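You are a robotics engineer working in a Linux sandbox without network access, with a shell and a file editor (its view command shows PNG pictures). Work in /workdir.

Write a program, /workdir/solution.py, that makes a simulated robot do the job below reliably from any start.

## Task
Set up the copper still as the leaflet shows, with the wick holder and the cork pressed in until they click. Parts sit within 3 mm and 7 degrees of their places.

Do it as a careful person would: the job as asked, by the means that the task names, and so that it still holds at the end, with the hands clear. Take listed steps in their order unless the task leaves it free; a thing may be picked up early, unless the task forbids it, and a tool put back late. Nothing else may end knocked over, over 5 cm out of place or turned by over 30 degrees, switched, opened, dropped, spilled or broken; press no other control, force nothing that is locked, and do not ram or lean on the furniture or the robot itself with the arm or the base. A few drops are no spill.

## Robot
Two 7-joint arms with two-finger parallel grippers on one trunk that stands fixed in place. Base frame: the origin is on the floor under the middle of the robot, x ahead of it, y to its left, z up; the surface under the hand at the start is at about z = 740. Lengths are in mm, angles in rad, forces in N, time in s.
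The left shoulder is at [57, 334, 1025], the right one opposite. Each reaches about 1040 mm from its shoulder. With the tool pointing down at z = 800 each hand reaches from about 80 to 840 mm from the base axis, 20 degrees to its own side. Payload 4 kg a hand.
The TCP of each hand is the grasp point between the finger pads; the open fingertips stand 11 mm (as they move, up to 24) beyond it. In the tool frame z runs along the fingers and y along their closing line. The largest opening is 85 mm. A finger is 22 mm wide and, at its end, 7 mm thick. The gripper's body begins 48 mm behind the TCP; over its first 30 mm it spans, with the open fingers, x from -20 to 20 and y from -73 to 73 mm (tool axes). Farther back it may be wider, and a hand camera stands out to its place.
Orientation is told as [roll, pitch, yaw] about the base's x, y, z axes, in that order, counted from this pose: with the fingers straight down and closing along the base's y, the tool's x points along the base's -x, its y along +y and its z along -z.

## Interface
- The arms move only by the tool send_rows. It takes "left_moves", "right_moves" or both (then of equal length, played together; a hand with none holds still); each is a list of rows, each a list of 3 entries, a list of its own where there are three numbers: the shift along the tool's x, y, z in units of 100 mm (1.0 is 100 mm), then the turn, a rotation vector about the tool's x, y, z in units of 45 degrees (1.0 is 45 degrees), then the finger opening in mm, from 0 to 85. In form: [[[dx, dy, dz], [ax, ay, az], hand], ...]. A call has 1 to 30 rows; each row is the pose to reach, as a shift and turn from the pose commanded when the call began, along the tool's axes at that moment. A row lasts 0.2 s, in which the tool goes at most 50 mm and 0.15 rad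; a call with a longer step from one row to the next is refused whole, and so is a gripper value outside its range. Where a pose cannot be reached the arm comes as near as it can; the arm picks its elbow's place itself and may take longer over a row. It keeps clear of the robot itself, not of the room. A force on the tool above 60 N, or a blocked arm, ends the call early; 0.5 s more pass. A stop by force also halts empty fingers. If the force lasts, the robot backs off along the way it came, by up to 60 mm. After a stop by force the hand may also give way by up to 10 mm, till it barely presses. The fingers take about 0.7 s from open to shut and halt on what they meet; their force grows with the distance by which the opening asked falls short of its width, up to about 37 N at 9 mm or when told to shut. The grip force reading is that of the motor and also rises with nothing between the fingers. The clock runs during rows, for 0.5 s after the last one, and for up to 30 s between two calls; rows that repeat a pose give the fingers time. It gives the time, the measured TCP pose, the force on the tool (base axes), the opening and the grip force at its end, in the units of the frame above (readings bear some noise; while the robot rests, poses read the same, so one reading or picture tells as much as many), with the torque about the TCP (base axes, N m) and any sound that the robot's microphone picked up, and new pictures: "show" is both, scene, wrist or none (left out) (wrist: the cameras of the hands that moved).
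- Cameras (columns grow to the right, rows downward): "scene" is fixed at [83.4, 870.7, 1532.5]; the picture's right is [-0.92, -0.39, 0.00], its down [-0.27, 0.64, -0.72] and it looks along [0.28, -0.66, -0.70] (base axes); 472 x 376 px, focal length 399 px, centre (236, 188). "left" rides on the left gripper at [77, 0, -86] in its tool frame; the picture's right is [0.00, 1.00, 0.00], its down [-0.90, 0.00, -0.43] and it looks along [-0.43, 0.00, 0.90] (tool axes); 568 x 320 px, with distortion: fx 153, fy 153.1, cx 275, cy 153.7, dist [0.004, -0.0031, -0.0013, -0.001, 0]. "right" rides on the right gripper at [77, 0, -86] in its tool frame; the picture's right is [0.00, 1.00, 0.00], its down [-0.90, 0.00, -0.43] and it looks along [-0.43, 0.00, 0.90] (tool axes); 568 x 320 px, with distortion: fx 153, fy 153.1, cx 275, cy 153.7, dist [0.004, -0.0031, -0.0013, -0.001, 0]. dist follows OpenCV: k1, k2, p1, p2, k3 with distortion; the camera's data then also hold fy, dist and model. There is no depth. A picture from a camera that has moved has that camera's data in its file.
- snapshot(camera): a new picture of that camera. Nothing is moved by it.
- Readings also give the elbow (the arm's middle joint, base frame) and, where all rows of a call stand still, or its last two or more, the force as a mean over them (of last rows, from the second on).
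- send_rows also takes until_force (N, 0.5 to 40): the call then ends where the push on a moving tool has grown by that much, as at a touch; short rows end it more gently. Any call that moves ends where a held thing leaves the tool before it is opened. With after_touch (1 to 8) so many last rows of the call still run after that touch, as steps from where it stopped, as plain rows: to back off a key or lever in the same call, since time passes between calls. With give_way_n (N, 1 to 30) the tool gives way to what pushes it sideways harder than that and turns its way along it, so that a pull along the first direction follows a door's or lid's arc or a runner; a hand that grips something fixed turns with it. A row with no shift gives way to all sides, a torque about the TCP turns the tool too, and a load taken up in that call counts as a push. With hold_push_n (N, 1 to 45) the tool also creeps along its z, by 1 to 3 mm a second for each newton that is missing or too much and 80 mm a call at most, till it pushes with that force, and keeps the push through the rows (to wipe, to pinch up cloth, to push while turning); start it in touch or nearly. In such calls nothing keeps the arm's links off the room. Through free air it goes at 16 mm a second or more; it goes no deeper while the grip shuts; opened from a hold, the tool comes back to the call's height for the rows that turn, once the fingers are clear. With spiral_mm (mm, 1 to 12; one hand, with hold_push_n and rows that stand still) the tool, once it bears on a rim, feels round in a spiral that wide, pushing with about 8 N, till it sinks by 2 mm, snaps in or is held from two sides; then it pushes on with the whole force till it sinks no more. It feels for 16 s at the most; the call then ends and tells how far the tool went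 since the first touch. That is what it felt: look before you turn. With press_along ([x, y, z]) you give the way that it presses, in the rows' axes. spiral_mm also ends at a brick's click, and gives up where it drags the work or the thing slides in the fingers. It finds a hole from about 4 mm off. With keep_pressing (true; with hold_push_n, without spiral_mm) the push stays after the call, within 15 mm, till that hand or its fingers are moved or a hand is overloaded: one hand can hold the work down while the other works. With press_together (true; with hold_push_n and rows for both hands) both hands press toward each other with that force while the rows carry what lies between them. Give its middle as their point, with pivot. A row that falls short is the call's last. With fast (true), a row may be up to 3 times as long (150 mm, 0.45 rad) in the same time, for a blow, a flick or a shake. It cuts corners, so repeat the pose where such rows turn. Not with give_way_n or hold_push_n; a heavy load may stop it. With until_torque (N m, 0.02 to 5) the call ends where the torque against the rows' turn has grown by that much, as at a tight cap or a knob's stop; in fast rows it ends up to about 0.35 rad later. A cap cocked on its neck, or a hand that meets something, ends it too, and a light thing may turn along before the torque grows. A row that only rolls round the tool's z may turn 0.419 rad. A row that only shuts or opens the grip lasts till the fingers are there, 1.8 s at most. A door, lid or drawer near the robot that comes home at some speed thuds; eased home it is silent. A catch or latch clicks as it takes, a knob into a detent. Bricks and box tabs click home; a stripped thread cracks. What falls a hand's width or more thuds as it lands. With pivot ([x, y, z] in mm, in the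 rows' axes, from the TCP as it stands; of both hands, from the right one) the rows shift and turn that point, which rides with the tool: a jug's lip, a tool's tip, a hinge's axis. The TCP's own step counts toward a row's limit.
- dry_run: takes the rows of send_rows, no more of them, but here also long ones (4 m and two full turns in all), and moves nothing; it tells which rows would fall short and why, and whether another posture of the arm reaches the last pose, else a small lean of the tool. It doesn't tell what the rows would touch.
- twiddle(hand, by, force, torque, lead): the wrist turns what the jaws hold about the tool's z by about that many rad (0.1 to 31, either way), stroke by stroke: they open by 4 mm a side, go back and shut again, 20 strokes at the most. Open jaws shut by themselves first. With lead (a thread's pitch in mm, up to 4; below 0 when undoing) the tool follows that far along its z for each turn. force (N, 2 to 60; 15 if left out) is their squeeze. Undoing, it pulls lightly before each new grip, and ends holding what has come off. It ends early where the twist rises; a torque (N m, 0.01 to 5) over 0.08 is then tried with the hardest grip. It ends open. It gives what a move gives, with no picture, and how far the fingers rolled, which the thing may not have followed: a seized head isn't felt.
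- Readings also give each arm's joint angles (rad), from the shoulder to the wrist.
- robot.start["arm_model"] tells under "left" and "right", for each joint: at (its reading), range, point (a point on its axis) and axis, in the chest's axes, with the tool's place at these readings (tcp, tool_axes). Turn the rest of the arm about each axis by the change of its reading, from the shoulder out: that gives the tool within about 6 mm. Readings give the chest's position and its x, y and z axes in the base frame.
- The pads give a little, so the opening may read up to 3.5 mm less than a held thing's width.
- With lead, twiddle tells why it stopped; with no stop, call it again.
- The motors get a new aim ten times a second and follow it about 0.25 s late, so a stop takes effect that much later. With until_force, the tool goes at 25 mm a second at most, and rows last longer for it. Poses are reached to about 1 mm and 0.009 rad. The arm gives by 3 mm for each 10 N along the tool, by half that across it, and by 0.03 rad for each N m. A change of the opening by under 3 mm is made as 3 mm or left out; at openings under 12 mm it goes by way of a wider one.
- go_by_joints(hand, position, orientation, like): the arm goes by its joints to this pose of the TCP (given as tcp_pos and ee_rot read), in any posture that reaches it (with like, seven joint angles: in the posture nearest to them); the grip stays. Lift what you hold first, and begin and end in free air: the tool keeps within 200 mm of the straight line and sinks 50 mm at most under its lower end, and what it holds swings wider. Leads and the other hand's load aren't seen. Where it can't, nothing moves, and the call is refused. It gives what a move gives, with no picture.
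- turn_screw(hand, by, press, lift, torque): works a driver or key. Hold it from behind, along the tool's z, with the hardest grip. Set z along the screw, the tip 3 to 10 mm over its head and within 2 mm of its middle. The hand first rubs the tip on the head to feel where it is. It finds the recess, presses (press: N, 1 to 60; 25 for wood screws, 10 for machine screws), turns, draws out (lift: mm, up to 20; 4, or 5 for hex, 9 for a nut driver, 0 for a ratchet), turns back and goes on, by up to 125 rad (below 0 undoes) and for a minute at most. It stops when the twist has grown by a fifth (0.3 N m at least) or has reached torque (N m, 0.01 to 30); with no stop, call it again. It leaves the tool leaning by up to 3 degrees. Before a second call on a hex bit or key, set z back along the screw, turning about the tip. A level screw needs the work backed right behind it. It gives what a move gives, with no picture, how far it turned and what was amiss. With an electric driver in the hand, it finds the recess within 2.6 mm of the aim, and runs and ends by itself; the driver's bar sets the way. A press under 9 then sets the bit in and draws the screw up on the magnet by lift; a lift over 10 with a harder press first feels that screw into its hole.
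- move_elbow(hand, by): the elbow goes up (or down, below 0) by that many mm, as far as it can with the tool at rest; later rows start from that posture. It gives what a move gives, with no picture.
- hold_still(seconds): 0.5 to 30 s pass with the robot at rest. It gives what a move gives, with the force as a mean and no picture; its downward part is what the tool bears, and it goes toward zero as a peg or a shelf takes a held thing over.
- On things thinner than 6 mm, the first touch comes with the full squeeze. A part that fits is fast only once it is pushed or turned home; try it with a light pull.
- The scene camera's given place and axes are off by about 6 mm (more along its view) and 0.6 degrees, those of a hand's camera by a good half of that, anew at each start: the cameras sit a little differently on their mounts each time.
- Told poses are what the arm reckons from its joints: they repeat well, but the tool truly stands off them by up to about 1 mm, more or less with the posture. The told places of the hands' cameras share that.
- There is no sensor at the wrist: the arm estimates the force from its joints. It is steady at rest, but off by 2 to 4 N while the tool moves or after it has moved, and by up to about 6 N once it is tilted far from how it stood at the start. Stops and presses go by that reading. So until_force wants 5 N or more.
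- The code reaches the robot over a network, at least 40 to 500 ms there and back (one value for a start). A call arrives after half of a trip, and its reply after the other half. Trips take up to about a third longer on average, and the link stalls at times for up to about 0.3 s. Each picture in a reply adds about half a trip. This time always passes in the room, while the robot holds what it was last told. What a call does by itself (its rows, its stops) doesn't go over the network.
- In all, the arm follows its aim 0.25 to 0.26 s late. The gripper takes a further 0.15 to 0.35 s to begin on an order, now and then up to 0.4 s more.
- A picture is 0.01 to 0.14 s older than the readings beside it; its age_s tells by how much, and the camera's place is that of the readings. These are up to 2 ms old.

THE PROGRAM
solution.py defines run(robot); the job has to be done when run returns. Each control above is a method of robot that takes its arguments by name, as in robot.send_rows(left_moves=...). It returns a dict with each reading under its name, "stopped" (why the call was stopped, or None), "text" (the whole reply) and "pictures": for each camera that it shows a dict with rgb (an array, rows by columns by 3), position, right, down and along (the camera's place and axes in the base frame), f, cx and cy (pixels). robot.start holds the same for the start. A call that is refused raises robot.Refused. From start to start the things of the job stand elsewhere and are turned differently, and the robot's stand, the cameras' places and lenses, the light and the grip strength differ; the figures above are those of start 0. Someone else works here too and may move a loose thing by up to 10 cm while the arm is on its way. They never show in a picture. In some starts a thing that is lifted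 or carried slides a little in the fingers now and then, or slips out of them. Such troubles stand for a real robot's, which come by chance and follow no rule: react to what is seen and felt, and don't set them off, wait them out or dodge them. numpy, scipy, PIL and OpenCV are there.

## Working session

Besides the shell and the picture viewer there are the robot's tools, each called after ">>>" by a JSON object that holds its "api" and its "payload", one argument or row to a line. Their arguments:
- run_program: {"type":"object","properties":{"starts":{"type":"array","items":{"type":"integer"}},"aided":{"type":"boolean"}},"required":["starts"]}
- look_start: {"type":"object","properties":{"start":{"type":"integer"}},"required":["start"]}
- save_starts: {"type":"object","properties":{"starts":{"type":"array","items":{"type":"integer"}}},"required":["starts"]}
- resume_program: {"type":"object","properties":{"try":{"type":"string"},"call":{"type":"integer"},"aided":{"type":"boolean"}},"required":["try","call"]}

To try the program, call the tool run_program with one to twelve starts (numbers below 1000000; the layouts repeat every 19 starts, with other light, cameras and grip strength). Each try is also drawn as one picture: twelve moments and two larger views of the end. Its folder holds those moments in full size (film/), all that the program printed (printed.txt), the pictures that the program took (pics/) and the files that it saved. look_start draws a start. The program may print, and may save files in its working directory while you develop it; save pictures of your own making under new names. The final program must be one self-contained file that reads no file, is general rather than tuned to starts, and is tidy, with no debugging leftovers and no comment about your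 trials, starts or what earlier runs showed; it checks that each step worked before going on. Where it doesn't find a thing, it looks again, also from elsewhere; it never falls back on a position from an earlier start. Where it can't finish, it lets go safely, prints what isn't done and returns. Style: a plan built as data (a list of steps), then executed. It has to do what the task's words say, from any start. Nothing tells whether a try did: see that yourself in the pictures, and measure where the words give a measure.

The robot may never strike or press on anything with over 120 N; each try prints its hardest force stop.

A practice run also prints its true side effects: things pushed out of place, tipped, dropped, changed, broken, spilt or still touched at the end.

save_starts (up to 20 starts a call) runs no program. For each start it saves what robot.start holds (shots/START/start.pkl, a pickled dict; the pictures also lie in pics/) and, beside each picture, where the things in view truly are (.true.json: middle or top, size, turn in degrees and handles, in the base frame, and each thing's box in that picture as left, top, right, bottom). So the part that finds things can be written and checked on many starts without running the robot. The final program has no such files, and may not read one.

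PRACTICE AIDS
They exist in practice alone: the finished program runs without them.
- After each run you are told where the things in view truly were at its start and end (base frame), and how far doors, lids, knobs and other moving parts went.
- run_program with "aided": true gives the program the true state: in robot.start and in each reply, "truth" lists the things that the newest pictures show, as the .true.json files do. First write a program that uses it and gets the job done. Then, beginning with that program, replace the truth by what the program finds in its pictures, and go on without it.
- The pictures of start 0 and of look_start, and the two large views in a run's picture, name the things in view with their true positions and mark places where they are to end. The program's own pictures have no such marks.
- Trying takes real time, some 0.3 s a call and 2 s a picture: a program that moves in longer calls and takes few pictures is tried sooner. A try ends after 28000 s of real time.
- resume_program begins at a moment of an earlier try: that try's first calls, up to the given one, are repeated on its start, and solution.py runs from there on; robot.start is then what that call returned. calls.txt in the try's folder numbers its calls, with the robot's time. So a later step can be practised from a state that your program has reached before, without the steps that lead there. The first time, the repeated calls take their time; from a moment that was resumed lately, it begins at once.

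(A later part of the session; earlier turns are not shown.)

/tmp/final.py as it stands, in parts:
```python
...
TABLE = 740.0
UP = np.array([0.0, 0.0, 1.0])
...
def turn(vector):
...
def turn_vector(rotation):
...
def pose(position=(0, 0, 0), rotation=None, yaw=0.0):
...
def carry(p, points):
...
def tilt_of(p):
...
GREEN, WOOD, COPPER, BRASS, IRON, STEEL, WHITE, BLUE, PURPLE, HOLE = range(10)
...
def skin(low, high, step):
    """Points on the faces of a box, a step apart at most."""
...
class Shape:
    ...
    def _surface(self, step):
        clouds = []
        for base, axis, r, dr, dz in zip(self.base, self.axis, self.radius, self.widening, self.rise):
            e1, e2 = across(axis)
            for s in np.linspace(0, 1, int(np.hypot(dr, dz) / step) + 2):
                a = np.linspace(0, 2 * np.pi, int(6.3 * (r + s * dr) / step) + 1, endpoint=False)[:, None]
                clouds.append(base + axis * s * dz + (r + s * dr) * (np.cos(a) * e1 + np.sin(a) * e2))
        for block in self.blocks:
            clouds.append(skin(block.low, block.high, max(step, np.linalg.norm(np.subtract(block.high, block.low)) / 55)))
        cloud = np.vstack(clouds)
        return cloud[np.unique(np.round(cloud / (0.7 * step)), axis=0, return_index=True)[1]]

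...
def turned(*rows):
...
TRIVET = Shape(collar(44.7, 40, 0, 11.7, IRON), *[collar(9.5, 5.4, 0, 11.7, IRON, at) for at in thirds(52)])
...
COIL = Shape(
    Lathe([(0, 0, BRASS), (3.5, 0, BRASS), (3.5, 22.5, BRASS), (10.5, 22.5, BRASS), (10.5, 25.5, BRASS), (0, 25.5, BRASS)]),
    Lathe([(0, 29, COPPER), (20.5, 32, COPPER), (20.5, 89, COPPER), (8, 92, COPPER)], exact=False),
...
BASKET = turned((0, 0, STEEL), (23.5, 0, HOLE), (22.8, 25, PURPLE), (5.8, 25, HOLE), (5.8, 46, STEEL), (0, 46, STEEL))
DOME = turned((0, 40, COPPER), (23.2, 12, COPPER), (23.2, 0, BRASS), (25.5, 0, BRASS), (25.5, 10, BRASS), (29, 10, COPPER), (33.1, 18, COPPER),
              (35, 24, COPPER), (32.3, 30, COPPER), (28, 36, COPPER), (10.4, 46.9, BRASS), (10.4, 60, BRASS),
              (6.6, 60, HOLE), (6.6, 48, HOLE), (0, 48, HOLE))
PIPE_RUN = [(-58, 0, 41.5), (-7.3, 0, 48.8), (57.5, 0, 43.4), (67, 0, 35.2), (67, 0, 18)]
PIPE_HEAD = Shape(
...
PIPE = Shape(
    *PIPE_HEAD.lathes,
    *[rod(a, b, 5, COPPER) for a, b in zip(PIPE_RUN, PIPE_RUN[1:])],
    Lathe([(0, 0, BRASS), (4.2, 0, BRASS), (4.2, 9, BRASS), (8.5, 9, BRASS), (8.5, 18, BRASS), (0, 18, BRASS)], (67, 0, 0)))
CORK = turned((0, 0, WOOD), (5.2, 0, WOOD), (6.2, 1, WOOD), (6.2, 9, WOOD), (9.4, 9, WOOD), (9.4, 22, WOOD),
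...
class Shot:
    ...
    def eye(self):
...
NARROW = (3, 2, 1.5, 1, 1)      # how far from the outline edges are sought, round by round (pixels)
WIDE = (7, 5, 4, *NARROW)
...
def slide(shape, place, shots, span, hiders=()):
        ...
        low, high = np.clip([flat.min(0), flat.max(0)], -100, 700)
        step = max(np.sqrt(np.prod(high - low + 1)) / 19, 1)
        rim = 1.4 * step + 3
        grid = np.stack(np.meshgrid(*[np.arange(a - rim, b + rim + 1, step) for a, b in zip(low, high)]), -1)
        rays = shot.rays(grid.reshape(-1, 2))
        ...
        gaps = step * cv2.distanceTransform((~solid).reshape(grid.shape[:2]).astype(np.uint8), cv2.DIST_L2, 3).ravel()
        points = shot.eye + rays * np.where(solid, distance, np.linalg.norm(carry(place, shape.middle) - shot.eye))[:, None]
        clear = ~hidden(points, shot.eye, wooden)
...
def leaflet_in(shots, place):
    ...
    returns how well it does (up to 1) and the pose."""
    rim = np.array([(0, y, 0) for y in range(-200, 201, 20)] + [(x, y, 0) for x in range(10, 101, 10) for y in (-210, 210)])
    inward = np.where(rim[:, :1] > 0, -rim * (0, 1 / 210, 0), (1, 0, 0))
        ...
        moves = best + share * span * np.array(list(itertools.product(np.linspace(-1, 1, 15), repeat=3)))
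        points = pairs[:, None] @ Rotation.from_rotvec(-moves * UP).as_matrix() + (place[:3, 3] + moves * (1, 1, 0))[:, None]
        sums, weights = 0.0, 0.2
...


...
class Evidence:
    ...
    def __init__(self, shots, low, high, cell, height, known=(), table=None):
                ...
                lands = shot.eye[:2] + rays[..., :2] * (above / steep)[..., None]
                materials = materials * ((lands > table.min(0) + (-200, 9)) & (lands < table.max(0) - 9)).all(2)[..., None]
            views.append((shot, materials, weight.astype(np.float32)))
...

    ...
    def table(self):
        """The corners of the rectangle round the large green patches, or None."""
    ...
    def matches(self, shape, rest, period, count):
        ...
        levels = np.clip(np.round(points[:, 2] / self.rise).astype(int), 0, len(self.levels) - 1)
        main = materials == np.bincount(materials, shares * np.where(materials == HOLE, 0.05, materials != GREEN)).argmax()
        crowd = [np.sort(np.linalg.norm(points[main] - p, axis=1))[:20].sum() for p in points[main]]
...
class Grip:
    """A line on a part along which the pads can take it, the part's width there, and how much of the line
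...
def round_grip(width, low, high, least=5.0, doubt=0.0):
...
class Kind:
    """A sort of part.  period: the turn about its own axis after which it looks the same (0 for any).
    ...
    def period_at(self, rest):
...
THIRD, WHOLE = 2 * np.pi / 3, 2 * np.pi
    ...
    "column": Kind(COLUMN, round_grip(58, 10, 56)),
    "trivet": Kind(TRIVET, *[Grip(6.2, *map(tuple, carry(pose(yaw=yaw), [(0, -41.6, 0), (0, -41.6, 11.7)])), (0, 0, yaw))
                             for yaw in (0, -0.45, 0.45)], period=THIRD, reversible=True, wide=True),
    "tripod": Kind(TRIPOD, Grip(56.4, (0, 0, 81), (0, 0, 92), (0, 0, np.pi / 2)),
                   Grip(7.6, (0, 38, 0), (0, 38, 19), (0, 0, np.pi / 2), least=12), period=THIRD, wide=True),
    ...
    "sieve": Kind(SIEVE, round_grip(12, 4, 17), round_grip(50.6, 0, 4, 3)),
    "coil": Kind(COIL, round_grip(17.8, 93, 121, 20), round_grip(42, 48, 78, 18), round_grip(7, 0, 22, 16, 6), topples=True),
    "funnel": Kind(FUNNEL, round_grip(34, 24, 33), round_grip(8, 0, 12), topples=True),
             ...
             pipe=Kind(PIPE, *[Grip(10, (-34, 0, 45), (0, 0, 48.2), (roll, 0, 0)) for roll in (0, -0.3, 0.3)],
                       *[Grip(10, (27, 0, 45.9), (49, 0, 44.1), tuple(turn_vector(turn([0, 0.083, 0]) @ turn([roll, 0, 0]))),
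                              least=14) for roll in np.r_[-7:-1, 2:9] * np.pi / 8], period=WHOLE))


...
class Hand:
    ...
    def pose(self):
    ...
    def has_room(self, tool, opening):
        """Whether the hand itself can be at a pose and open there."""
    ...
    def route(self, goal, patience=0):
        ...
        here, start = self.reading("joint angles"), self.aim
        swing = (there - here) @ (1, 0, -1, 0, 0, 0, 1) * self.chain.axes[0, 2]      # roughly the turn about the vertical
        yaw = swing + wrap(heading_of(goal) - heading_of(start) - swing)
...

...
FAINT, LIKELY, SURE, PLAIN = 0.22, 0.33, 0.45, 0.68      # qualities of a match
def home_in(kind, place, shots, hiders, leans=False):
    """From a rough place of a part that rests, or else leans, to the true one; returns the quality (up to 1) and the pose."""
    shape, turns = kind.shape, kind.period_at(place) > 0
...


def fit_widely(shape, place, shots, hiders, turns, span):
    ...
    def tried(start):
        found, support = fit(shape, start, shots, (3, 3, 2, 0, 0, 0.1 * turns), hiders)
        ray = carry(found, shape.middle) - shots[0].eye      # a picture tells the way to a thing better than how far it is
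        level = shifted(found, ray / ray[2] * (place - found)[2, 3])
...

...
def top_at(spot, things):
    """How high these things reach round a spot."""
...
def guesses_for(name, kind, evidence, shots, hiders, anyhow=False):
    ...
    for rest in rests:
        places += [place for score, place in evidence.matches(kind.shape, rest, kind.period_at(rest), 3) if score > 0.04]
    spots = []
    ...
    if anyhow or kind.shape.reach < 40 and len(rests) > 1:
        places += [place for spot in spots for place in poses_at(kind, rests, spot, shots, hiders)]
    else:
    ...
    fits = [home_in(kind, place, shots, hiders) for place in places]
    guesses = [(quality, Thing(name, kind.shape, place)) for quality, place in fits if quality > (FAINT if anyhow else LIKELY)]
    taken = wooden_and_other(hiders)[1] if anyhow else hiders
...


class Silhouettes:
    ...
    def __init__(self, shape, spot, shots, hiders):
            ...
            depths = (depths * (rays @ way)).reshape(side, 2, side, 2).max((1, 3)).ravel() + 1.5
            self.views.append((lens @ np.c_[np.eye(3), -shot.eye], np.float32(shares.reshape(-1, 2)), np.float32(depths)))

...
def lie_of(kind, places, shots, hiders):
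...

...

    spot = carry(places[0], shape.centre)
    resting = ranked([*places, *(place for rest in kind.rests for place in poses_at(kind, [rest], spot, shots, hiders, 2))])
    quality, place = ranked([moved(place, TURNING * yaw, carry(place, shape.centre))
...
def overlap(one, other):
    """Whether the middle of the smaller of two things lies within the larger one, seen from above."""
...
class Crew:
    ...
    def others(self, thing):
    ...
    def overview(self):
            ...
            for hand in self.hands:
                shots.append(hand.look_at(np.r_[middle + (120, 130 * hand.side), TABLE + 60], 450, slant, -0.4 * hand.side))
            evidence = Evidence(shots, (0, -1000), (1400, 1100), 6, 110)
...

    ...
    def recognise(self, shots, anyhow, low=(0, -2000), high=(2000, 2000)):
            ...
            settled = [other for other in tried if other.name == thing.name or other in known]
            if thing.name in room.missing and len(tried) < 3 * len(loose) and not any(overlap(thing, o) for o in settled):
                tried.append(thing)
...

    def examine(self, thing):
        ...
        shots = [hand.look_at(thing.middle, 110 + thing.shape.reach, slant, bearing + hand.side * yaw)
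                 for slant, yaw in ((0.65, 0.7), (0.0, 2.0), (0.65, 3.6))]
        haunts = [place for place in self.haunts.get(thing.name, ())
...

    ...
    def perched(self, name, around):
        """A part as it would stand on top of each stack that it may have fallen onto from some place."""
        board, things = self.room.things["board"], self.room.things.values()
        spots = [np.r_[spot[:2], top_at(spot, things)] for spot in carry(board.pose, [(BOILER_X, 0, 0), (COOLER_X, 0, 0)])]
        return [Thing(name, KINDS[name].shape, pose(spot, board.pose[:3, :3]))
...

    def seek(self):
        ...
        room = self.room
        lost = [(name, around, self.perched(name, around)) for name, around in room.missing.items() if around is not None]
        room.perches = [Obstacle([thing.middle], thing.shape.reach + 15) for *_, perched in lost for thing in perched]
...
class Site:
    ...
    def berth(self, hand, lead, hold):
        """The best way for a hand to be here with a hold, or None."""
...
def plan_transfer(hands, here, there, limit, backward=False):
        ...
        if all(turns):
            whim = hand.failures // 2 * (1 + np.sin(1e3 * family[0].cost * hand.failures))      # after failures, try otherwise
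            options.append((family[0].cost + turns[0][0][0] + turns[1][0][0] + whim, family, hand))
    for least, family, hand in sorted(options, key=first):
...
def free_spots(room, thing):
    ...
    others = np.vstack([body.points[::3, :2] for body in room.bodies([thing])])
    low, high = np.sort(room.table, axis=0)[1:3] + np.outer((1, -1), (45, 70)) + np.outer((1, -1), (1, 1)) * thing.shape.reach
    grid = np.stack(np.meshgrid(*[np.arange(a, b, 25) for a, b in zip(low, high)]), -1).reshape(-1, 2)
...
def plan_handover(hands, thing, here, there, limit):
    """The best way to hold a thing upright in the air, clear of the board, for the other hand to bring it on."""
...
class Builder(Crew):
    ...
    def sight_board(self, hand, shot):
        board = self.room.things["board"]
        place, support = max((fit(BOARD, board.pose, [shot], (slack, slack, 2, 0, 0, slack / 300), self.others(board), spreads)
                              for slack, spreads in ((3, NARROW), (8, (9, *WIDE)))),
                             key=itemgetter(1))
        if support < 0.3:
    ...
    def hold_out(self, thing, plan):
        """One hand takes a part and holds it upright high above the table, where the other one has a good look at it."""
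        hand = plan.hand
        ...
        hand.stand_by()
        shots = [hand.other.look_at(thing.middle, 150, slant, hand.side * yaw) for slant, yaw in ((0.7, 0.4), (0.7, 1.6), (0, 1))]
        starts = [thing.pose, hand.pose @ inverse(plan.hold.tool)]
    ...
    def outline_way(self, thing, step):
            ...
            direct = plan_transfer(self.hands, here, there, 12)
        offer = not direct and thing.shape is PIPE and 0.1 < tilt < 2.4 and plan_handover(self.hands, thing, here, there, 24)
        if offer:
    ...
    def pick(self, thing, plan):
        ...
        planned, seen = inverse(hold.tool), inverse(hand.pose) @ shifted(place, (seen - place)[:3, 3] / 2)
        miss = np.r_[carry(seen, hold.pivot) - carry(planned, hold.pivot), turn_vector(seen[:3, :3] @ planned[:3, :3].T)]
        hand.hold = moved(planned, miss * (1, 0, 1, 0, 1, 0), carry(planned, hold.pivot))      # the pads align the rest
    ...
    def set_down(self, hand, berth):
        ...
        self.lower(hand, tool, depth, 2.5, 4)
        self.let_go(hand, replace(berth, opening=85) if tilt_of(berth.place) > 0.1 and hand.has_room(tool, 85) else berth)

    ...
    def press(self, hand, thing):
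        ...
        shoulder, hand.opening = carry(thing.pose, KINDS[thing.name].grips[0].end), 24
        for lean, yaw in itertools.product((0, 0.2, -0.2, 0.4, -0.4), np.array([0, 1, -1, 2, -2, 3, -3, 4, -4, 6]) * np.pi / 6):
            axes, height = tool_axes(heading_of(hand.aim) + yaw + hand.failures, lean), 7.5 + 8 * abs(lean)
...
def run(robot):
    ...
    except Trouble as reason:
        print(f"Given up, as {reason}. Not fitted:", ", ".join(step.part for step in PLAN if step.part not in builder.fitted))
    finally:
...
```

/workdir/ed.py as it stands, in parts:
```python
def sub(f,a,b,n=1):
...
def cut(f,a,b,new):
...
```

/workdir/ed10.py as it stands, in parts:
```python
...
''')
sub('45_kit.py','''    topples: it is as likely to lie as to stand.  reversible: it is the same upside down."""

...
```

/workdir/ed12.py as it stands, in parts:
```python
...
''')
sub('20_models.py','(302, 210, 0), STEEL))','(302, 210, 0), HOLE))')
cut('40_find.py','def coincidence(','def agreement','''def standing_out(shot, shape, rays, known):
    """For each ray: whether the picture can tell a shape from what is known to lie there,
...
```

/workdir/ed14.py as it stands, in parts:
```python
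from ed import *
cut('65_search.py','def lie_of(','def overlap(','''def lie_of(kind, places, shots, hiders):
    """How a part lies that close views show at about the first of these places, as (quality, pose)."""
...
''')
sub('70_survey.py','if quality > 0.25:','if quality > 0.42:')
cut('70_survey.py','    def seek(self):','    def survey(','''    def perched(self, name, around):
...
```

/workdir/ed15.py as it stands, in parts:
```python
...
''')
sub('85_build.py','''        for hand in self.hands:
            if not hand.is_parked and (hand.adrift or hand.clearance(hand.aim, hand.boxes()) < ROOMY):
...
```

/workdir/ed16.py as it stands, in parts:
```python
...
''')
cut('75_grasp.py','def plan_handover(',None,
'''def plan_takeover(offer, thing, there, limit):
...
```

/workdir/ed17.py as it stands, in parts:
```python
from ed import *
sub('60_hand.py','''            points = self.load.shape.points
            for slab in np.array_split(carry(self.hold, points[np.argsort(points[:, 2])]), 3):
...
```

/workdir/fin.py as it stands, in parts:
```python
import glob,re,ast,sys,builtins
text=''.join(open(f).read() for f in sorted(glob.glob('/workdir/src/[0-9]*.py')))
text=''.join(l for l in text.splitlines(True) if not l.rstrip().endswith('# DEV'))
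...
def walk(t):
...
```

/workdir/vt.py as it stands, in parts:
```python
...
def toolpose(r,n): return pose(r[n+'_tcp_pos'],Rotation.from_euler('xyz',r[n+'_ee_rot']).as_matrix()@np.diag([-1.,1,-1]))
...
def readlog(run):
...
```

```bash
cd /workdir && cat > ed18.py <<'EOF'
from ed import *
def br(f,head,tail,indent):
    """break the line between head and tail"""
    s=open('/workdir/src/'+f).read()
    for gap in (' ',''):
        if s.count(head+gap+tail)==1: return sub(f,head+gap+tail,head+'\n'+' '*indent+tail)
    raise SystemExit((f,head,tail))
br('10_shape.py','clouds.append(skin(block.low, block.high,','max(step,',31)
br('20_models.py','(10.5, 22.5, BRASS), (10.5, 25.5, BRASS),','(0, 25.5, BRASS)]),',11)
cut('20_models.py','DOME = turned(','PIPE_RUN =','''DOME = turned((0, 40, COPPER), (23.2, 12, COPPER), (23.2, 0, BRASS), (25.5, 0, BRASS), (25.5, 10, BRASS),
              (29, 10, COPPER), (33.1, 18, COPPER), (35, 24, COPPER), (32.3, 30, COPPER), (28, 36, COPPER),
              (10.4, 46.9, BRASS), (10.4, 60, BRASS), (6.6, 60, HOLE), (6.6, 48, HOLE), (0, 48, HOLE))
''')
br('20_models.py','(8.5, 18, BRASS), (0, 18, BRASS)],','(67, 0, 0)))',10)
br('40_find.py','points = shot.eye + rays * np.where(solid, distance,','np.linalg.norm(carry(place',44)
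br('40_find.py','for y in range(-200, 201, 20)]','+ [(x, y, 0)',19)
sub('40_find.py','''points = pairs[:, None] @ Rotation.from_rotvec(-moves * UP).as_matrix() + (place[:3, 3] + moves * (1, 1, 0))[:, None]''',
 '''points = (pairs[:, None] @ Rotation.from_rotvec(-moves * UP).as_matrix()
                  + (place[:3, 3] + moves * (1, 1, 0))[:, None])''')
br('40_find.py','materials * ((lands > table.min(0) + (-200, 9))','& (lands <',41)
br('40_find.py','main = materials == np.bincount(materials,','shares * np.where',40)
cut('45_kit.py','    "trivet": Kind(TRIVET','    "tripod"','''    "trivet": Kind(TRIVET, *[Grip(6.2, *map(tuple, carry(pose(yaw=yaw), [(0, -41.6, 0), (0, -41.6, 11.7)])),
                                  (0, 0, yaw)) for yaw in (0, -0.45, 0.45)], period=THIRD, reversible=True, wide=True),
''')
br('45_kit.py','round_grip(7, 0, 22, 16, 6),','topples=True',17)
sub('45_kit.py','''(49, 0, 44.1), tuple(turn_vector(turn([0, 0.083, 0]) @ turn([roll, 0, 0]))),
                              least=14) for roll''','''(49, 0, 44.1),
                              tuple(turn_vector(turn([0, 0.083, 0]) @ turn([roll, 0, 0]))), least=14)
                         for roll''')
sub('60_hand.py','      # roughly the turn about the vertical','      # about the vertical, roughly')
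sub('65_search.py','''"""From a rough place of a part that rests, or else leans, to the true one; returns the quality (up to 1) and the pose."""''','''"""From a rough place of a part that rests, or else leans, to the true one, as (quality up to 1, pose)."""''')
sub('65_search.py','      # a picture tells the way to a thing better than how far it is','      # a picture tells the way better than the distance')
br('65_search.py','kind.period_at(rest), 3)','if score > 0.04]',19)
br('65_search.py','place)) for quality, place in fits','if quality > (FAINT',15)
br('65_search.py','self.views.append((lens @ np.c_[np.eye(3), -shot.eye],','np.float32(shares',31)
br('65_search.py','*(place for rest in kind.rests','for place in poses_at',33)
br('70_survey.py','130 * hand.side), TABLE + 60],','450, slant',42)
sub('70_survey.py','''if thing.name in room.missing and len(tried) < 3 * len(loose) and not any(overlap(thing, o) for o in settled):''',
'''if (thing.name in room.missing and len(tried) < 3 * len(loose)
                    and not any(overlap(thing, o) for o in settled)):''')
br('70_survey.py','[np.r_[spot[:2], top_at(spot, things)]','for spot in carry',17)
br('70_survey.py','self.perched(name, around))','for name, around in room',16)
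sub('75_grasp.py','''            whim = hand.failures // 2 * (1 + np.sin(1e3 * family[0].cost * hand.failures))      # after failures, try otherwise
''','''            # after failures, other holds get their chance
            whim = hand.failures // 2 * (1 + np.sin(1e3 * family[0].cost * hand.failures))
''')
sub('75_grasp.py','''low, high = np.sort(room.table, axis=0)[1:3] + np.outer((1, -1), (45, 70)) + np.outer((1, -1), (1, 1)) * thing.shape.reach''',
'''low, high = (np.sort(room.table, axis=0)[1:3] + np.outer((1, -1), (45, 70))
                 + np.outer((1, -1), (1, 1)) * thing.shape.reach)''')
sub('85_build.py','''slack / 300), self.others(board), spreads)
                              for slack, spreads in ((3, NARROW), (8, (9, *WIDE)))),
                             key=itemgetter(1))''','''slack / 300),
                                  self.others(board), spreads)
                              for slack, spreads in ((3, NARROW), (8, (9, *WIDE)))), key=itemgetter(1))''')
sub('85_build.py','"""One hand takes a part and holds it upright high above the table, where the other one has a good look at it."""','"""One hand takes a part and holds it upright in the air, where the other one has a good look at it."""')
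br('85_build.py','150, slant, hand.side * yaw)','for slant, yaw',17)
sub('85_build.py','''offer = not direct and thing.shape is PIPE and 0.1 < tilt < 2.4 and plan_handover(self.hands, thing, here, there, 24)''',
'''offer = (not direct and thing.shape is PIPE and 0.1 < tilt < 2.4
                 and plan_handover(self.hands, thing, here, there, 24))''')
br('85_build.py','carry(planned, hold.pivot),','turn_vector(seen',21)
br('85_build.py','replace(berth, opening=85) if tilt_of(berth.place) > 0.1 and hand.has_room(tool, 85)','else berth)',20)
br('85_build.py','itertools.product((0, 0.2, -0.2, 0.4, -0.4),','np.array([0, 1',43)
br('85_build.py','Not fitted:",','", ".join(step',14)
EOF
python3 ed18.py && python3 fin.py /tmp/final2.py | grep -v "unused local"; python3 - <<'EOF'
import ast
def norm(f):
    t=ast.parse(open(f).read())
    for n in ast.walk(t):
        if isinstance(n,(ast.FunctionDef,ast.ClassDef,ast.Module)) and ast.get_docstring(n): n.body[0].value.value=''
    return ast.dump(t)
print(norm('/tmp/final.py')==norm('/tmp/final2.py'))
EOF
grep -n "#" /tmp/final2.py | grep -v "# ----" | cut -c1-150
```

```text
2683 lines; long: []
used once: []
[]
True
107:    exact: bool = True      # False: only a stand-in for the true surface, with no edges to fit
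148:        self.centre = self.points.mean(0)      # of its mass, nearly
338:PAD = 11.0      # half the width of a finger
359:HAND_BOXES = np.array([[(-38, -43, -150), (38, 43, -64)],       # the gripper's body
360:                       [(-54, -20, -128), (-38, 20, -78)],      # its plug
361:                       [(38, -22, -128), (102, 22, -76)],       # its camera
362:                       [(-46, -48, -190), (90, 48, -140)]])     # the wrist's flange
387:        self.lens = np.array([[picture["f"], 0, picture["cx"] - 0.5],      # whole numbers are the pixels' middles here
394:        if holding:      # as little as may be is left out next to what is held
469:NARROW = (3, 2, 1.5, 1, 1)      # how far from the outline edges are sought, round by round (pixels)
557:# Per material: mean and spread of brightness, redness and blueness (logarithmic, against the table's green).
570:ALIKE = [(WOOD, COPPER, BRASS), (STEEL, WHITE), (BLUE, PURPLE, IRON)]      # too much so to be told apart in small spots
580:    tint[shot.rgb.min(2) > 243] = (1.15, 0.33, 0.25)      # glare
800:            if table is not None:      # the walls tell nothing
806:        self.ground = np.ones(self.counts, bool) if table is None else self.inside(table)      # for a thing's middle
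1002:FAR = 30.0           # clearances are not told apart beyond this
1003:TALLEST = 100.0      # no part stands higher on the table
1052:        self.missing = {}             # the things that are to be looked for, and where they were last
1053:        self.floor = TABLE + 280      # all that has not been found yet is taken to be lower than this
1054:        self.perches = []             # or else to lie on top of other things, within these obstacles
1103:WRIST = np.array([0.0, 0.0, -310.0])      # where the wrist's axes meet, in the tool's frame
1104:ROOMY = 10.0                              # the clearance that is kept on the way
1105:LEEWAY = 0.2                              # the angle that is kept from the joints' ends
1106:BACKED_OFF = pose((0, 0, -70))            # how a hand leaves what it has handed over
1232:        self.load = self.hold = None      # the thing in the fingers, and its pose in the tool's frame
1239:        self.failures = 0      # at the present step
1258:    # -- what is in the way
1318:        swing = (there - here) @ (1, 0, -1, 0, 0, 0, 1) * self.chain.axes[0, 2]      # about the vertical, roughly
1339:    # -- moving
1411:        if self.adrift:      # after a stop or a push, where the arm is told to be is only roughly known
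1430:        give = 0.36 * (rates.T @ rates[:, 2]) / (rates[:, 2] @ rates[:, 2]) * (1, 1, 0)      # mm for each N
1519:    # -- looking
1559:FAINT, LIKELY, SURE, PLAIN = 0.22, 0.33, 0.45, 0.68      # qualities of a match
1585:        ray = carry(found, shape.middle) - shots[0].eye      # a picture tells the way better than the distance
1729:        if leaning[0][0] > quality + 0.05:      # of poses that fit alike, the one that explains most is true
1790:        self.fitted = []           # the parts that sit on the board
1791:        self.unracked = set()      # those that have left their racks
1792:        self.doubted = set()       # those that have been given up for lost before
1793:        self.haunts = {}           # for a part, the holes that it may have fallen into
2162:            # after failures, other holds get their chance
2252:            meeting.own[:] = TABLE      # a finger may be under the thing, as it leaves backward
2276:ATTEMPTS = 12      # at each step
2301:PROUD = 3.0      # how far a part that has not clicked yet stands above its seat, roughly
2315:        self.plan = None      # the newest transfer
2316:        self.relayed = set()      # the parts that have been set down on their way
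2317:        self.shaken = []      # the fitted parts that another one has got stuck on
2322:    # -- looking closely
2398:    # -- taking
2475:        hand.hold = moved(planned, miss * (1, 0, 1, 0, 1, 0), carry(planned, hold.pivot))      # the pads align the rest
2499:    # -- setting down
2558:    # -- fitting
2574:        if np.linalg.norm(off) > 0.5:      # so that the play of the joints does not add up
```

```bash
cd /workdir && export OMP_NUM_THREADS=1; cat > t126.py <<'EOF'
from vt import *
# how near to the table's near edge do loads go on their way?
tot=0;bad=[]
for d in sorted(glob.glob('runs/025_start*')+glob.glob('runs/021_start*')):
    log=readlog(d.split('/')[1]);step=None;held=None;last=log[0][2];tb=None;n=0
    for name,k,r in log:
        if name=='note':
            if k['what']=='STEP': step=k['line'].split('STEP ')[1]
            if k['state']: tb=k['state']['table']
            if k['what']=='gripped':
                h=list(k['state']['loads'])[0];held=[h,last[h+'_tcp_pos'][0]-tb[:,0].min(),[],n,[]];tot+=1
            continue
        n+=name!='start'
        if held and name=='send_rows' and held[0]+'_moves' in k:
            rows=k[held[0]+'_moves'];P=toolpose(last,held[0])
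            if rows[0][2]>0 or 'left the tool' in (r['stopped'] or ''):
                m=np.array(held[2] or [999]);
                if m.min()<min(held[1]-15,70): bad.append((d[-3:],step,held[3],round(held[1]),round(m.min()),int((m<min(held[1]-15,70)).sum()),len(m)))
                held=None
            else:
                for row in rows: held[2].append(carry(P,np.array(row[0])*100)[0]-tb[:,0].min())
        if 'left_tcp_pos' in r: last=r
print(tot,len(bad))
for b in bad: print(b)
EOF
python3 t126.py; cat t106.py | head -30
```

```text
417 15
('390', 'wick holder', 168, 146, 47, 25, 50)
('390', 'sieve', 454, 201, 59, 2, 41)
('392', 'wick holder', 156, 111, 39, 23, 63)
('393', 'wick holder', 153, 396, 57, 27, 44)
('393', 'wick holder', 185, 46, -3, 22, 53)
('393', 'wick holder', 210, 60, -27, 14, 92)
('395', 'coil', 464, 169, -16, 12, 81)
('401', 'wick holder', 174, 77, 7, 37, 45)
('406', 'wick holder', 200, 219, 55, 4, 59)
('407', 'wick holder', 176, 119, -4, 18, 52)
('407', 'coil', 534, 100, 59, 4, 64)
('407', 'thermometer', 735, 77, 23, 10, 55)
('409', 'sieve', 452, 201, 58, 2, 43)
('409', 'coil', 514, 156, -89, 17, 101)
('409', 'coil', 552, 149, 30, 10, 84)
# all slip-outs: time since the grip, place, what was found
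from vt import *
import re
for d in sorted(glob.glob('runs/01[6-9]_*')+glob.glob('runs/02*')):
    T=open(d+'/notes.txt').read()
    if 'slipped out' not in T: continue
    log=readlog(d[5:]);n=0;tg=None;last=None;L=T.split('\n')
    for name,k,r in log:
        if name!='note':
            n+=name!='start'
            if 't' in r: last=r
            if 'left the tool' in (r.get('stopped') or ''): ev=(n,r,k)
            continue
        if k['what']=='gripped': tg=last['t'];ng=n;h=list(k['state']['loads'])[-1];p0=np.array(last[h+'_tcp_pos'])
        if 'slipped out' in k['line']:
            part=re.search('the (.*) slipped',k['line'])[1];p=np.array(last[h+'_tcp_pos']);st=next(s for s in PLAN if s.part==part)
            goal=carry(k['state']['things']['board'],st.seat)
            ex=[l for l in L if l and int(l.split()[0])>n and ' examine '+part in l][:1]
            print(d[5:8],d[14:],part,'call+',n-ng,'dt',round(last['t']-tg,1),'from start',np.linalg.norm((p-p0)[:2]).round(),'up',(p-p0)[2].round(),'to goal',np.linalg.norm((p-goal)[:2]).round(),'|',re.sub(r'.*examine \D*','',ex[0])[:26] if ex else '', re.sub('.*tilt','',ex[0]) if ex else '','|',re.search(r'fitted \d+',T)[0] if 'END fitted' in T else '')
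```

```bash
cd /workdir && export OMP_NUM_THREADS=1; timeout 550 python3 t106.py | cut -c1-150
```

```text
016 100 wick holder call+ 3 dt 4.6 from start 141.0 up 71.0 to goal 111.0 |   | fitted 20
016 105 wick holder call+ 1 dt 1.4 from start 1.0 up 30.0 to goal 250.0 |   | fitted 12
016 108 tripod call+ 3 dt 3.4 from start 0.0 up 159.0 to goal 267.0 |   | fitted 8
016 110 dome call+ 1 dt 1.5 from start 1.0 up 46.0 to goal 164.0 |   | fitted 16
016 95 second leg call+ 1 dt 1.4 from start 2.0 up 39.0 to goal 353.0 |   | fitted 5
017 201 lid call+ 1 dt 1.4 from start 0.0 up 41.0 to goal 428.0 | 0.76 [ 313.3 -216.0  749.8  [0.0 0.0 0.0] | fitted 20
017 205 trivet call+ 3 dt 3.4 from start 56.0 up 108.0 to goal 340.0 | 0.62 [690.7 351.2 745.9] m  [0.0 0.0 0.0] | fitted 20
017 205 trivet call+ 3 dt 3.1 from start 1.0 up 108.0 to goal 396.0 | 0.59 [695.7 374.8 745.9] m  [0.0 0.0 0.0] | fitted 20
017 205 sieve call+ 3 dt 4.5 from start 141.0 up 168.0 to goal 315.0 | 0.74 [470.2 363.1 748.5] m  [0.0 0.0 0.0] | fitted 20
017 205 coil call+ 1 dt 1.4 from start 1.0 up 35.0 to goal 473.0 | 0.6 [ 763.1 -560.4  760.5]  [90.0 90.0  1.0] | fitted 20
017 205 lid call+ 3 dt 5.6 from start 213.0 up 110.0 to goal 216.0 | 0.76 [ 560.0 -364.9  749.8  [0.0 0.0 0.0] | fitted 20
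017 207 trivet call+ 3 dt 3.2 from start 0.0 up 107.0 to goal 397.0 | 0.65 [661.4 368.9 745.9] m  [0.0 0.0 0.0] | fitted 12
017 207 trivet call+ 1 dt 1.7 from start 0.0 up 31.0 to goal 397.0 | 0.64 [656.7 356.2 745.9] m  [0.0 0.0 0.0] | fitted 12
017 207 can call+ 3 dt 4.0 from start 46.0 up 144.0 to goal 332.0 | 0.64 [ 304.5 -527.8  769.3  [90.0 90.0  1.0] | fitted 12
017 207 coil call+ 1 dt 1.2 from start 1.0 up 32.0 to goal 241.0 | 0.5 [ 647.3 -278.1  760.5]  [90.0 90.0  0.0] | fitted 12
018 300 lamp call+ 4 dt 5.2 from start 0.0 up 38.0 to goal 246.0 | 0.63 [408.9 209.4 756.6] m  [134.0 134.0   1.0] | fitted 17
018 300 first leg call+ 6 dt 8.4 from start 249.0 up 77.0 to goal 0.0 | 0.57 [644.0  20.0 796.1] m  [ 0.0 12.0 12.0] | fitted 17
018 300 basket call+ 4 dt 5.0 from start 1.0 up 20.0 to goal 291.0 | 0.68 [445.5 273.5 763.0] m  [0.0 0.0 0.0] | fitted 17
018 300 pipe call+ 6 dt 8.4 from start 158.0 up 214.0 to goal 179.0 | 0.51 [ 678.6 -221.8  750.1  [90.0 90.0  0.0] | fitted 17
018 301 flask call+ 6 dt 7.0 from start 1.0 up 121.0 to goal 294.0 | 0.74 [ 598.8 -275.4  765.0  [0.0 0.0 0.0] | fitted 20
018 301 tripod call+ 6 dt 8.4 from start 57.0 up 116.0 to goal 117.0 | 0.61 [555.6 -88.7 786.0] m  [0.0 0.0 0.0] | fitted 20
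018 301 can call+ 6 dt 6.8 from start 0.0 up 99.0 to goal 435.0 | 0.56 [ 593.4 -496.8  769.3  [90.0 90.0  1.0] | fitted 20
018 301 dome call+ 6 dt 6.4 from start 1.0 up 127.0 to goal 273.0 | 0.73 [434.0 376.7 770.0] m  [0.0 0.0 0.0] | fitted 20
018 301 cork call+ 6 dt 7.9 from start 163.0 up 162.0 to goal 297.0 | 0.6 [ 519.7 -109.7  749.4]  [90.0 90.0  1.0] | fitted 20
018 302 trivet call+ 6 dt 9.5 from start 286.0 up 108.0 to goal 37.0 | 0.36 [562.2 100.3 745.9] m  [0.0 0.0 0.0] | fitted 7
018 303 wick holder call+ 6 dt 8.5 from start 49.0 up 60.0 to goal 270.0 | 0.7 [285.0 185.4 749.0] mo  [90.0 90.0  0.0] | fitted 20
018 303 boiler call+ 6 dt 7.5 from start 0.0 up 108.0 to goal 188.0 | 0.75 [576.4 231.2 774.5] m  [0.0 0.0 0.0] | fitted 20
018 303 coil call+ 6 dt 9.4 from start 237.0 up 203.0 to goal 292.0 | 0.6 [ 510.7 -438.3  760.5]  [90.0 90.0  0.0] | fitted 20
018 303 lid call+ 6 dt 8.1 from start 0.0 up 242.0 to goal 345.0 | 0.66 [ 392.0 -464.9  749.8  [180.0 180.0   0.0] | fitted 20
018 303 cork call+ 6 dt 7.9 from start 0.0 up 256.0 to goal 136.0 | 0.55 [397.2 -36.0 749.4] m  [90.0 90.0  0.0] | fitted 20
018 304 lamp call+ 6 dt 8.2 from start 310.0 up 91.0 to goal 242.0 | 0.49 [529.6 286.4 756.6] m  [ 90.0 134.0 136.0] | fitted 17
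018 304 wick holder call+ 3 dt 3.1 from start 104.0 up 49.0 to goal 117.0 | 0.72 [407.8 171.1 752.5] m  [0.0 0.0 0.0] | fitted 17
018 304 trivet call+ 3 dt 3.0 from start 0.0 up 133.0 to goal 438.0 | 0.59 [607.0 520.9 745.9] m  [0.0 0.0 0.0] | fitted 17
018 304 trivet call+ 1 dt 1.4 from start 1.0 up 30.0 to goal 425.0 | 0.6 [596.0 509.1 745.9] mo  [0.0 0.0 0.0] | fitted 17
018 304 can call+ 6 dt 8.5 from start 67.0 up 179.0 to goal 368.0 | 0.68 [330.9 -56.9 769.3] m  [90.0 90.0  0.0] | fitted 17
018 304 sieve call+ 6 dt 8.5 from start 239.0 up 171.0 to goal 134.0 | 0.72 [423.3 127.1 748.5] m  [0.0 0.0 0.0] | fitted 17
018 304 basket call+ 6 dt 10.4 from start 181.0 up 250.0 to goal 300.0 | 0.7 [434.5 516.1 763.0] mo  [0.0 0.0 0.0] | fitted 17
018 304 dome call+ 1 dt 1.3 from start 0.0 up 30.0 to goal 517.0 | 0.78 [296.2 512.3 770.0] m  [0.0 0.0 0.0] | fitted 17
018 304 dome call+ 1 dt 1.3 from start 0.0 up 31.0 to goal 517.0 | 0.77 [296.7 511.8 770.0] m  [0.0 0.0 0.0] | fitted 17
018 304 pipe call+ 6 dt 7.8 from start 0.0 up 282.0 to goal 272.0 | 0.58 [ 473.8 -177.1  750.1  [90.0 90.0  0.0] | fitted 17
018 305 flask call+ 6 dt 8.6 from start 101.0 up 58.0 to goal 137.0 | 0.03 [294.5 593.5 765.0] m  [90.0  0.0 90.0] | fitted 1
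018 306 funnel call+ 6 dt 11.4 from start 319.0 up 127.0 to goal 105.0 | 0.27 [ 296.7 -376.8  751.5  [ 0.0 62.0 62.0] | fitted 3
018 307 trivet call+ 6 dt 9.5 from start 374.0 up 108.0 to goal 15.0 |   | fitted 7
019 308 coil call+ 1 dt 2.0 from start 1.0 up 61.0 to goal 122.0 | 0.57 [529.9 -85.7 760.5] m  [90.0 90.0  0.0] | fitted 17
019 308 pipe call+ 6 dt 8.6 from start 42.0 up 237.0 to goal 207.0 | 0.52 [471.3 -69.8 750.1] m  [90.0 90.0  4.0] | fitted 17
019 309 lamp call+ 1 dt 1.3 from start 0.0 up 30.0 to goal 342.0 | 0.72 [402.7 197.2 753.5] m  [0.0 0.0 0.0] | fitted 3
019 309 funnel call+ 6 dt 8.8 from start 203.0 up 92.0 to goal 137.0 | 0.5 [ 518.1 -174.4  750.1]  [ 0.0 32.0 32.0] | fitted 3
019 310 wick holder call+ 5 dt 13.1 from start 173.0 up 32.0 to goal 412.0 | 0.67 [434.4 450.9 749.0] m  [90.0 90.0  4.0] | fitted 12
019 310 trivet call+ 6 dt 6.2 from start 0.0 up 82.0 to goal 446.0 | 0.59 [662.8 461.0 745.9] m  [0.0 0.0 0.0] | fitted 12
019 310 coil call+ 3 dt 4.0 from start 81.0 up 47.0 to goal 355.0 | 0.14 [ 623.1 -170.7  796.0  [ 90.0 108.0 143.0] | fitted 12
019 311 sieve call+ 3 dt 5.4 from start 330.0 up 184.0 to goal 10.0 | 0.65 [442.6 186.5 750.4] m  [146.0 146.0   0.0] | fitted 17
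019 311 coil call+ 6 dt 7.2 from start 99.0 up 142.0 to goal 220.0 | 0.6 [ 492.9 -185.2  760.5]  [90.0 90.0  1.0] | fitted 17
019 311 pipe call+ 5 dt 5.9 from start 1.0 up 81.0 to goal 247.0 | 0.45 [ 578.4 -244.9  792.2  [ 0.0 18.0 18.0] | fitted 17
019 312 tripod call+ 3 dt 5.3 from start 138.0 up 114.0 to goal 1.0 | 0.5 [624.5  14.2 803.7] mo  [0.0 0.0 0.0] | fitted 17
019 312 boiler call+ 4 dt 6.0 from start 1.0 up 30.0 to goal 215.0 | 0.77 [708.7 335.4 774.5] m  [0.0 0.0 0.0] | fitted 17
019 312 basket call+ 3 dt 5.8 from start 222.0 up 215.0 to goal 232.0 | 0.67 [580.9 415.3 763.0] m  [0.0 0.0 0.0] | fitted 17
019 312 pipe call+ 6 dt 8.5 from start 0.0 up 242.0 to goal 269.0 | 0.32 [ 722.8 -144.3  780.6  [90.0 90.0  2.0] | fitted 17
019 313 column call+ 6 dt 7.4 from start 0.0 up 184.0 to goal 407.0 | 0.72 [455.2 442.5 769.0] m  [90.0 90.0  0.0] | fitted 17
019 313 pipe call+ 6 dt 8.3 from start 63.0 up 237.0 to goal 182.0 | 0.37 [ 604.4 -151.9  750.1  [90.0 90.0  3.0] | fitted 17
019 314 pipe call+ 6 dt 9.4 from start 0.0 up 216.0 to goal 294.0 | 0.53 [ 769.0 -367.1  790.1  [  0.0 101.0 101.0] | fitted 17
019 315 second leg call+ 6 dt 7.9 from start 143.0 up 77.0 to goal 0.0 | 0.45 [422.1  93.0 792.0] m  [0.0 0.0 0.0] | fitted 17
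019 315 pipe call+ 6 dt 8.9 from start 179.0 up 276.0 to goal 41.0 | 0.47 [589.7  77.5 767.8] m  [90.0 90.0  0.0] | fitted 17
019 315 pipe call+ 4 dt 10.1 from start 165.0 up 123.0 to goal 60.0 |   | fitted 17
020 382 boiler call+ 1 dt 1.6 from start 0.0 up 30.0 to goal 179.0 | 0.76 [638.6 251.1 774.5] m  [0.0 0.0 0.0] | fitted 20
020 383 third leg call+ 3 dt 3.7 from start 8.0 up 38.0 to goal 118.0 | 0.64 [399.2 117.2 786.0] m  [0.0 0.0 0.0] | fitted 20
020 383 coil call+ 3 dt 5.8 from start 180.0 up 216.0 to goal 213.0 | 0.55 [ 558.3 -299.8  760.5  [90.0 90.0  2.0] | fitted 20
020 386 coil call+ 1 dt 1.7 from start 1.0 up 51.0 to goal 434.0 | 0.04 [ 572.3 -368.5  760.5  [ 90.0  90.0 180.0] | fitted 12
020 387 column call+ 1 dt 2.5 from start 0.0 up 62.0 to goal 283.0 | 0.74 [361.4 300.2 769.0] m  [90.0 90.0  0.0] | fitted 20
020 388 can call+ 3 dt 3.6 from start 42.0 up 144.0 to goal 217.0 | 0.72 [ 647.9 -251.4  787.0  [0.0 0.0 0.0] | fitted 20
020 388 coil call+ 1 dt 1.4 from start 1.0 up 49.0 to goal 271.0 | 0.67 [ 539.3 -273.2  760.5  [90.0 90.0  2.0] | fitted 20
020 388 lid call+ 3 dt 6.1 from start 209.0 up 252.0 to goal 209.0 | 0.73 [ 547.0 -214.1  749.8  [0.0 0.0 0.0] | fitted 20
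021 389 sieve call+ 3 dt 6.1 from start 263.0 up 168.0 to goal 0.0 | 0.45 [594.1  68.3 882.4] m  [ 0.0 61.0 61.0] | fitted 11
021 391 column call+ 3 dt 4.3 from start 3.0 up 185.0 to goal 148.0 | 0.69 [464.5 266.7 768.0] m  [0.0 0.0 0.0] | fitted 20
021 391 dome call+ 3 dt 6.0 from start 284.0 up 226.0 to goal 175.0 | 0.74 [448.7 358.2 770.0] m  [0.0 0.0 0.0] | fitted 20
021 394 can call+ 3 dt 5.9 from start 313.0 up 169.0 to goal 75.0 | 0.17 [433.3  60.3 795.3] m  [ 90.0  90.0 122.0] | fitted 10
021 396 can call+ 1 dt 1.6 from start 0.0 up 30.0 to goal 436.0 | 0.64 [ 654.2 -434.7  787.0  [0.0 0.0 0.0] | fitted 20
024 581 pipe call+ 1 dt 1.2 from start 1.0 up 41.0 to goal 331.0 | 0.59 [433.6 469.1 750.1] m  [90.0 90.0  0.0] | 
025 400 sieve call+ 9 dt 13.5 from start 455.0 up 142.0 to goal 0.0 | 0.63 [499.4  81.2 879.5] m  [0.0 0.0 0.0] | fitted 20
025 401 coil call+ 1 dt 1.3 from start 1.0 up 45.0 to goal 309.0 | 0.67 [ 540.3 -390.9  760.5  [90.0 90.0  4.0] | fitted 20
025 402 trivet call+ 1 dt 1.5 from start 0.0 up 31.0 to goal 368.0 | 0.57 [655.2 515.2 745.9] m  [0.0 0.0 0.0] | fitted 20
025 402 boiler call+ 3 dt 2.2 from start 0.0 up 33.0 to goal 196.0 | 0.74 [535.6 317.5 774.5] m  [0.0 0.0 0.0] | fitted 20
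025 404 sieve call+ 3 dt 4.2 from start 1.0 up 201.0 to goal 549.0 | 0.75 [364.8 413.0 748.5] m  [0.0 0.0 0.0] | fitted 20
025 406 boiler call+ 3 dt 3.8 from start 0.0 up 107.0 to goal 201.0 | 0.78 [614.2 247.3 774.5] m  [0.0 0.0 0.0] | fitted 20
025 407 coil call+ 1 dt 1.6 from start 1.0 up 47.0 to goal 285.0 | 0.63 [ 533.3 -288.6  760.5  [90.0 90.0  0.0] | fitted 20
```

```bash
cd /workdir && export OMP_NUM_THREADS=1 OPENBLAS_NUM_THREADS=1 && cat fin.py && python3 fin.py | grep -v "unused local"; wc solution.py; ls src; grep -n "DEV" solution.py | head
```

```text
import glob,re,ast,sys,builtins
text=''.join(open(f).read() for f in sorted(glob.glob('/workdir/src/[0-9]*.py')))
text=''.join(l for l in text.splitlines(True) if not l.rstrip().endswith('# DEV'))
text=re.sub(r'\n{4,}','\n\n\n',text)
open(sys.argv[1] if len(sys.argv)>1 else '/workdir/solution.py','w').write(text)
tree=ast.parse(text)
lines=text.split('\n')
print(len(lines),'lines; long:',[(i+1,len(l)) for i,l in enumerate(lines) if len(l)>120])
words=re.findall(r'[A-Za-z_]\w*',text)
from collections import Counter
n=Counter(words)
defs=[x.name for x in ast.walk(tree) if isinstance(x,(ast.FunctionDef,ast.ClassDef))]
defs+=[x.id for x in ast.walk(tree) if isinstance(x,ast.Name) and isinstance(x.ctx,ast.Store)]
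defs+=[x.attr for x in ast.walk(tree) if isinstance(x,ast.Attribute) and isinstance(x.ctx,ast.Store)]
defs+=[a.asname or a.name for x in ast.walk(tree) if isinstance(x,(ast.Import,ast.ImportFrom)) for a in x.names]
print('used once:',sorted({d for d in defs if n[d]<2}))
import symtable
def walk(t):
    for s in t.get_symbols():
        if t.get_type()=='function' and s.is_local() and not s.is_referenced() and s.get_name() not in('_','self') and not any(s.get_name() in [q.get_name() for q in c.get_symbols()] for c in t.get_children()): print('unused local',t.get_name(),s.get_name())
        if s.is_global() and s.is_referenced() and s.get_name() not in top and not hasattr(builtins,s.get_name()): print('UNDEFINED',t.get_name(),s.get_name())
    for c in t.get_children(): walk(c)
st=symtable.symtable(text,'x','exec');top={s.get_name() for s in st.get_symbols() if s.is_assigned() or s.is_imported() or s.is_namespace()};walk(st)
print([l for l in lines if re.search(r'note\(|DEV|open\(|pickle|truth',l)])
2683 lines; long: []
used once: []
[]
  2682  17476 142047 solution.py
00_head.py
10_shape.py
20_models.py
25_gripper.py
30_camera.py
40_find.py
45_kit.py
50_room.py
60_hand.py
65_search.py
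70_survey.py
75_grasp.py
80_plan.py
85_build.py
```

```bash
cd /workdir && sed -n 1,90p solution.py
```

```text
"""Sets up the copper still as its leaflet shows.

Lengths are in mm and angles in rad.  A pose is a 4 x 4 matrix.  The file goes
from shapes, over seeing and moving, to the plan (PLAN) and its execution (run).
"""
import contextlib
import itertools
from dataclasses import dataclass, field, replace
from functools import cached_property, lru_cache, partial
from operator import itemgetter

import cv2
import numpy as np
from scipy.spatial import cKDTree
from scipy.spatial.transform import Rotation

TABLE = 740.0
UP = np.array([0.0, 0.0, 1.0])
first = itemgetter(0)


# ---------------------------------------------------------------- poses

def unit(v):
    v = np.asarray(v, float)
    return v / np.maximum(np.linalg.norm(v, axis=-1, keepdims=True), 1e-12)


def wrap(angle, period=2 * np.pi):
    return (angle + period / 2) % period - period / 2


def turn(vector):
    return cv2.Rodrigues(np.asarray(vector, float))[0]


def turn_vector(rotation):
    return Rotation.from_matrix(rotation).as_rotvec()


def angle_about(axis, start, goal):
    """The turn about an axis that brings a vector square to it nearest to a goal."""
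    return np.arctan2(np.cross(start, goal) @ axis, start @ goal)


def pose(position=(0, 0, 0), rotation=None, yaw=0.0):
    result = np.eye(4)
    result[:3, :3] = turn(UP * yaw) if rotation is None else rotation
    result[:3, 3] = position
    return result


def inverse(p):
    return pose(-p[:3, :3].T @ p[:3, 3], p[:3, :3].T)


def carry(p, points):
    return np.asarray(points, float) @ p[:3, :3].T + p[:3, 3]


def shifted(p, by):
    return pose(p[:3, 3] + by, p[:3, :3])


def yaw_of(p):
    return np.arctan2(p[1, 0], p[0, 0])


def heading_of(tool):
    """The yaw of a tool, as tool_axes takes it."""
    return np.arctan2(-tool[0, 1], tool[1, 1])


def tilt_of(p):
    return np.arccos(np.clip(p[2, 2], -1, 1))


def across(axis):
    """Two unit vectors at right angles to the axis and to each other."""
    one = unit(np.cross([0, 1, 0] if abs(axis[1]) < 0.9 else [1, 0, 0], axis))
    return one, np.cross(axis, one)


def tool_axes(yaw, lean=0.0):
    """The tool's axes; with a lean above 0 the fingers point along the yaw."""
    return turn(UP * yaw) @ turn([0, -lean, 0]) @ np.diag([-1.0, 1.0, -1.0])


# ---------------------------------------------------------------- shapes
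```

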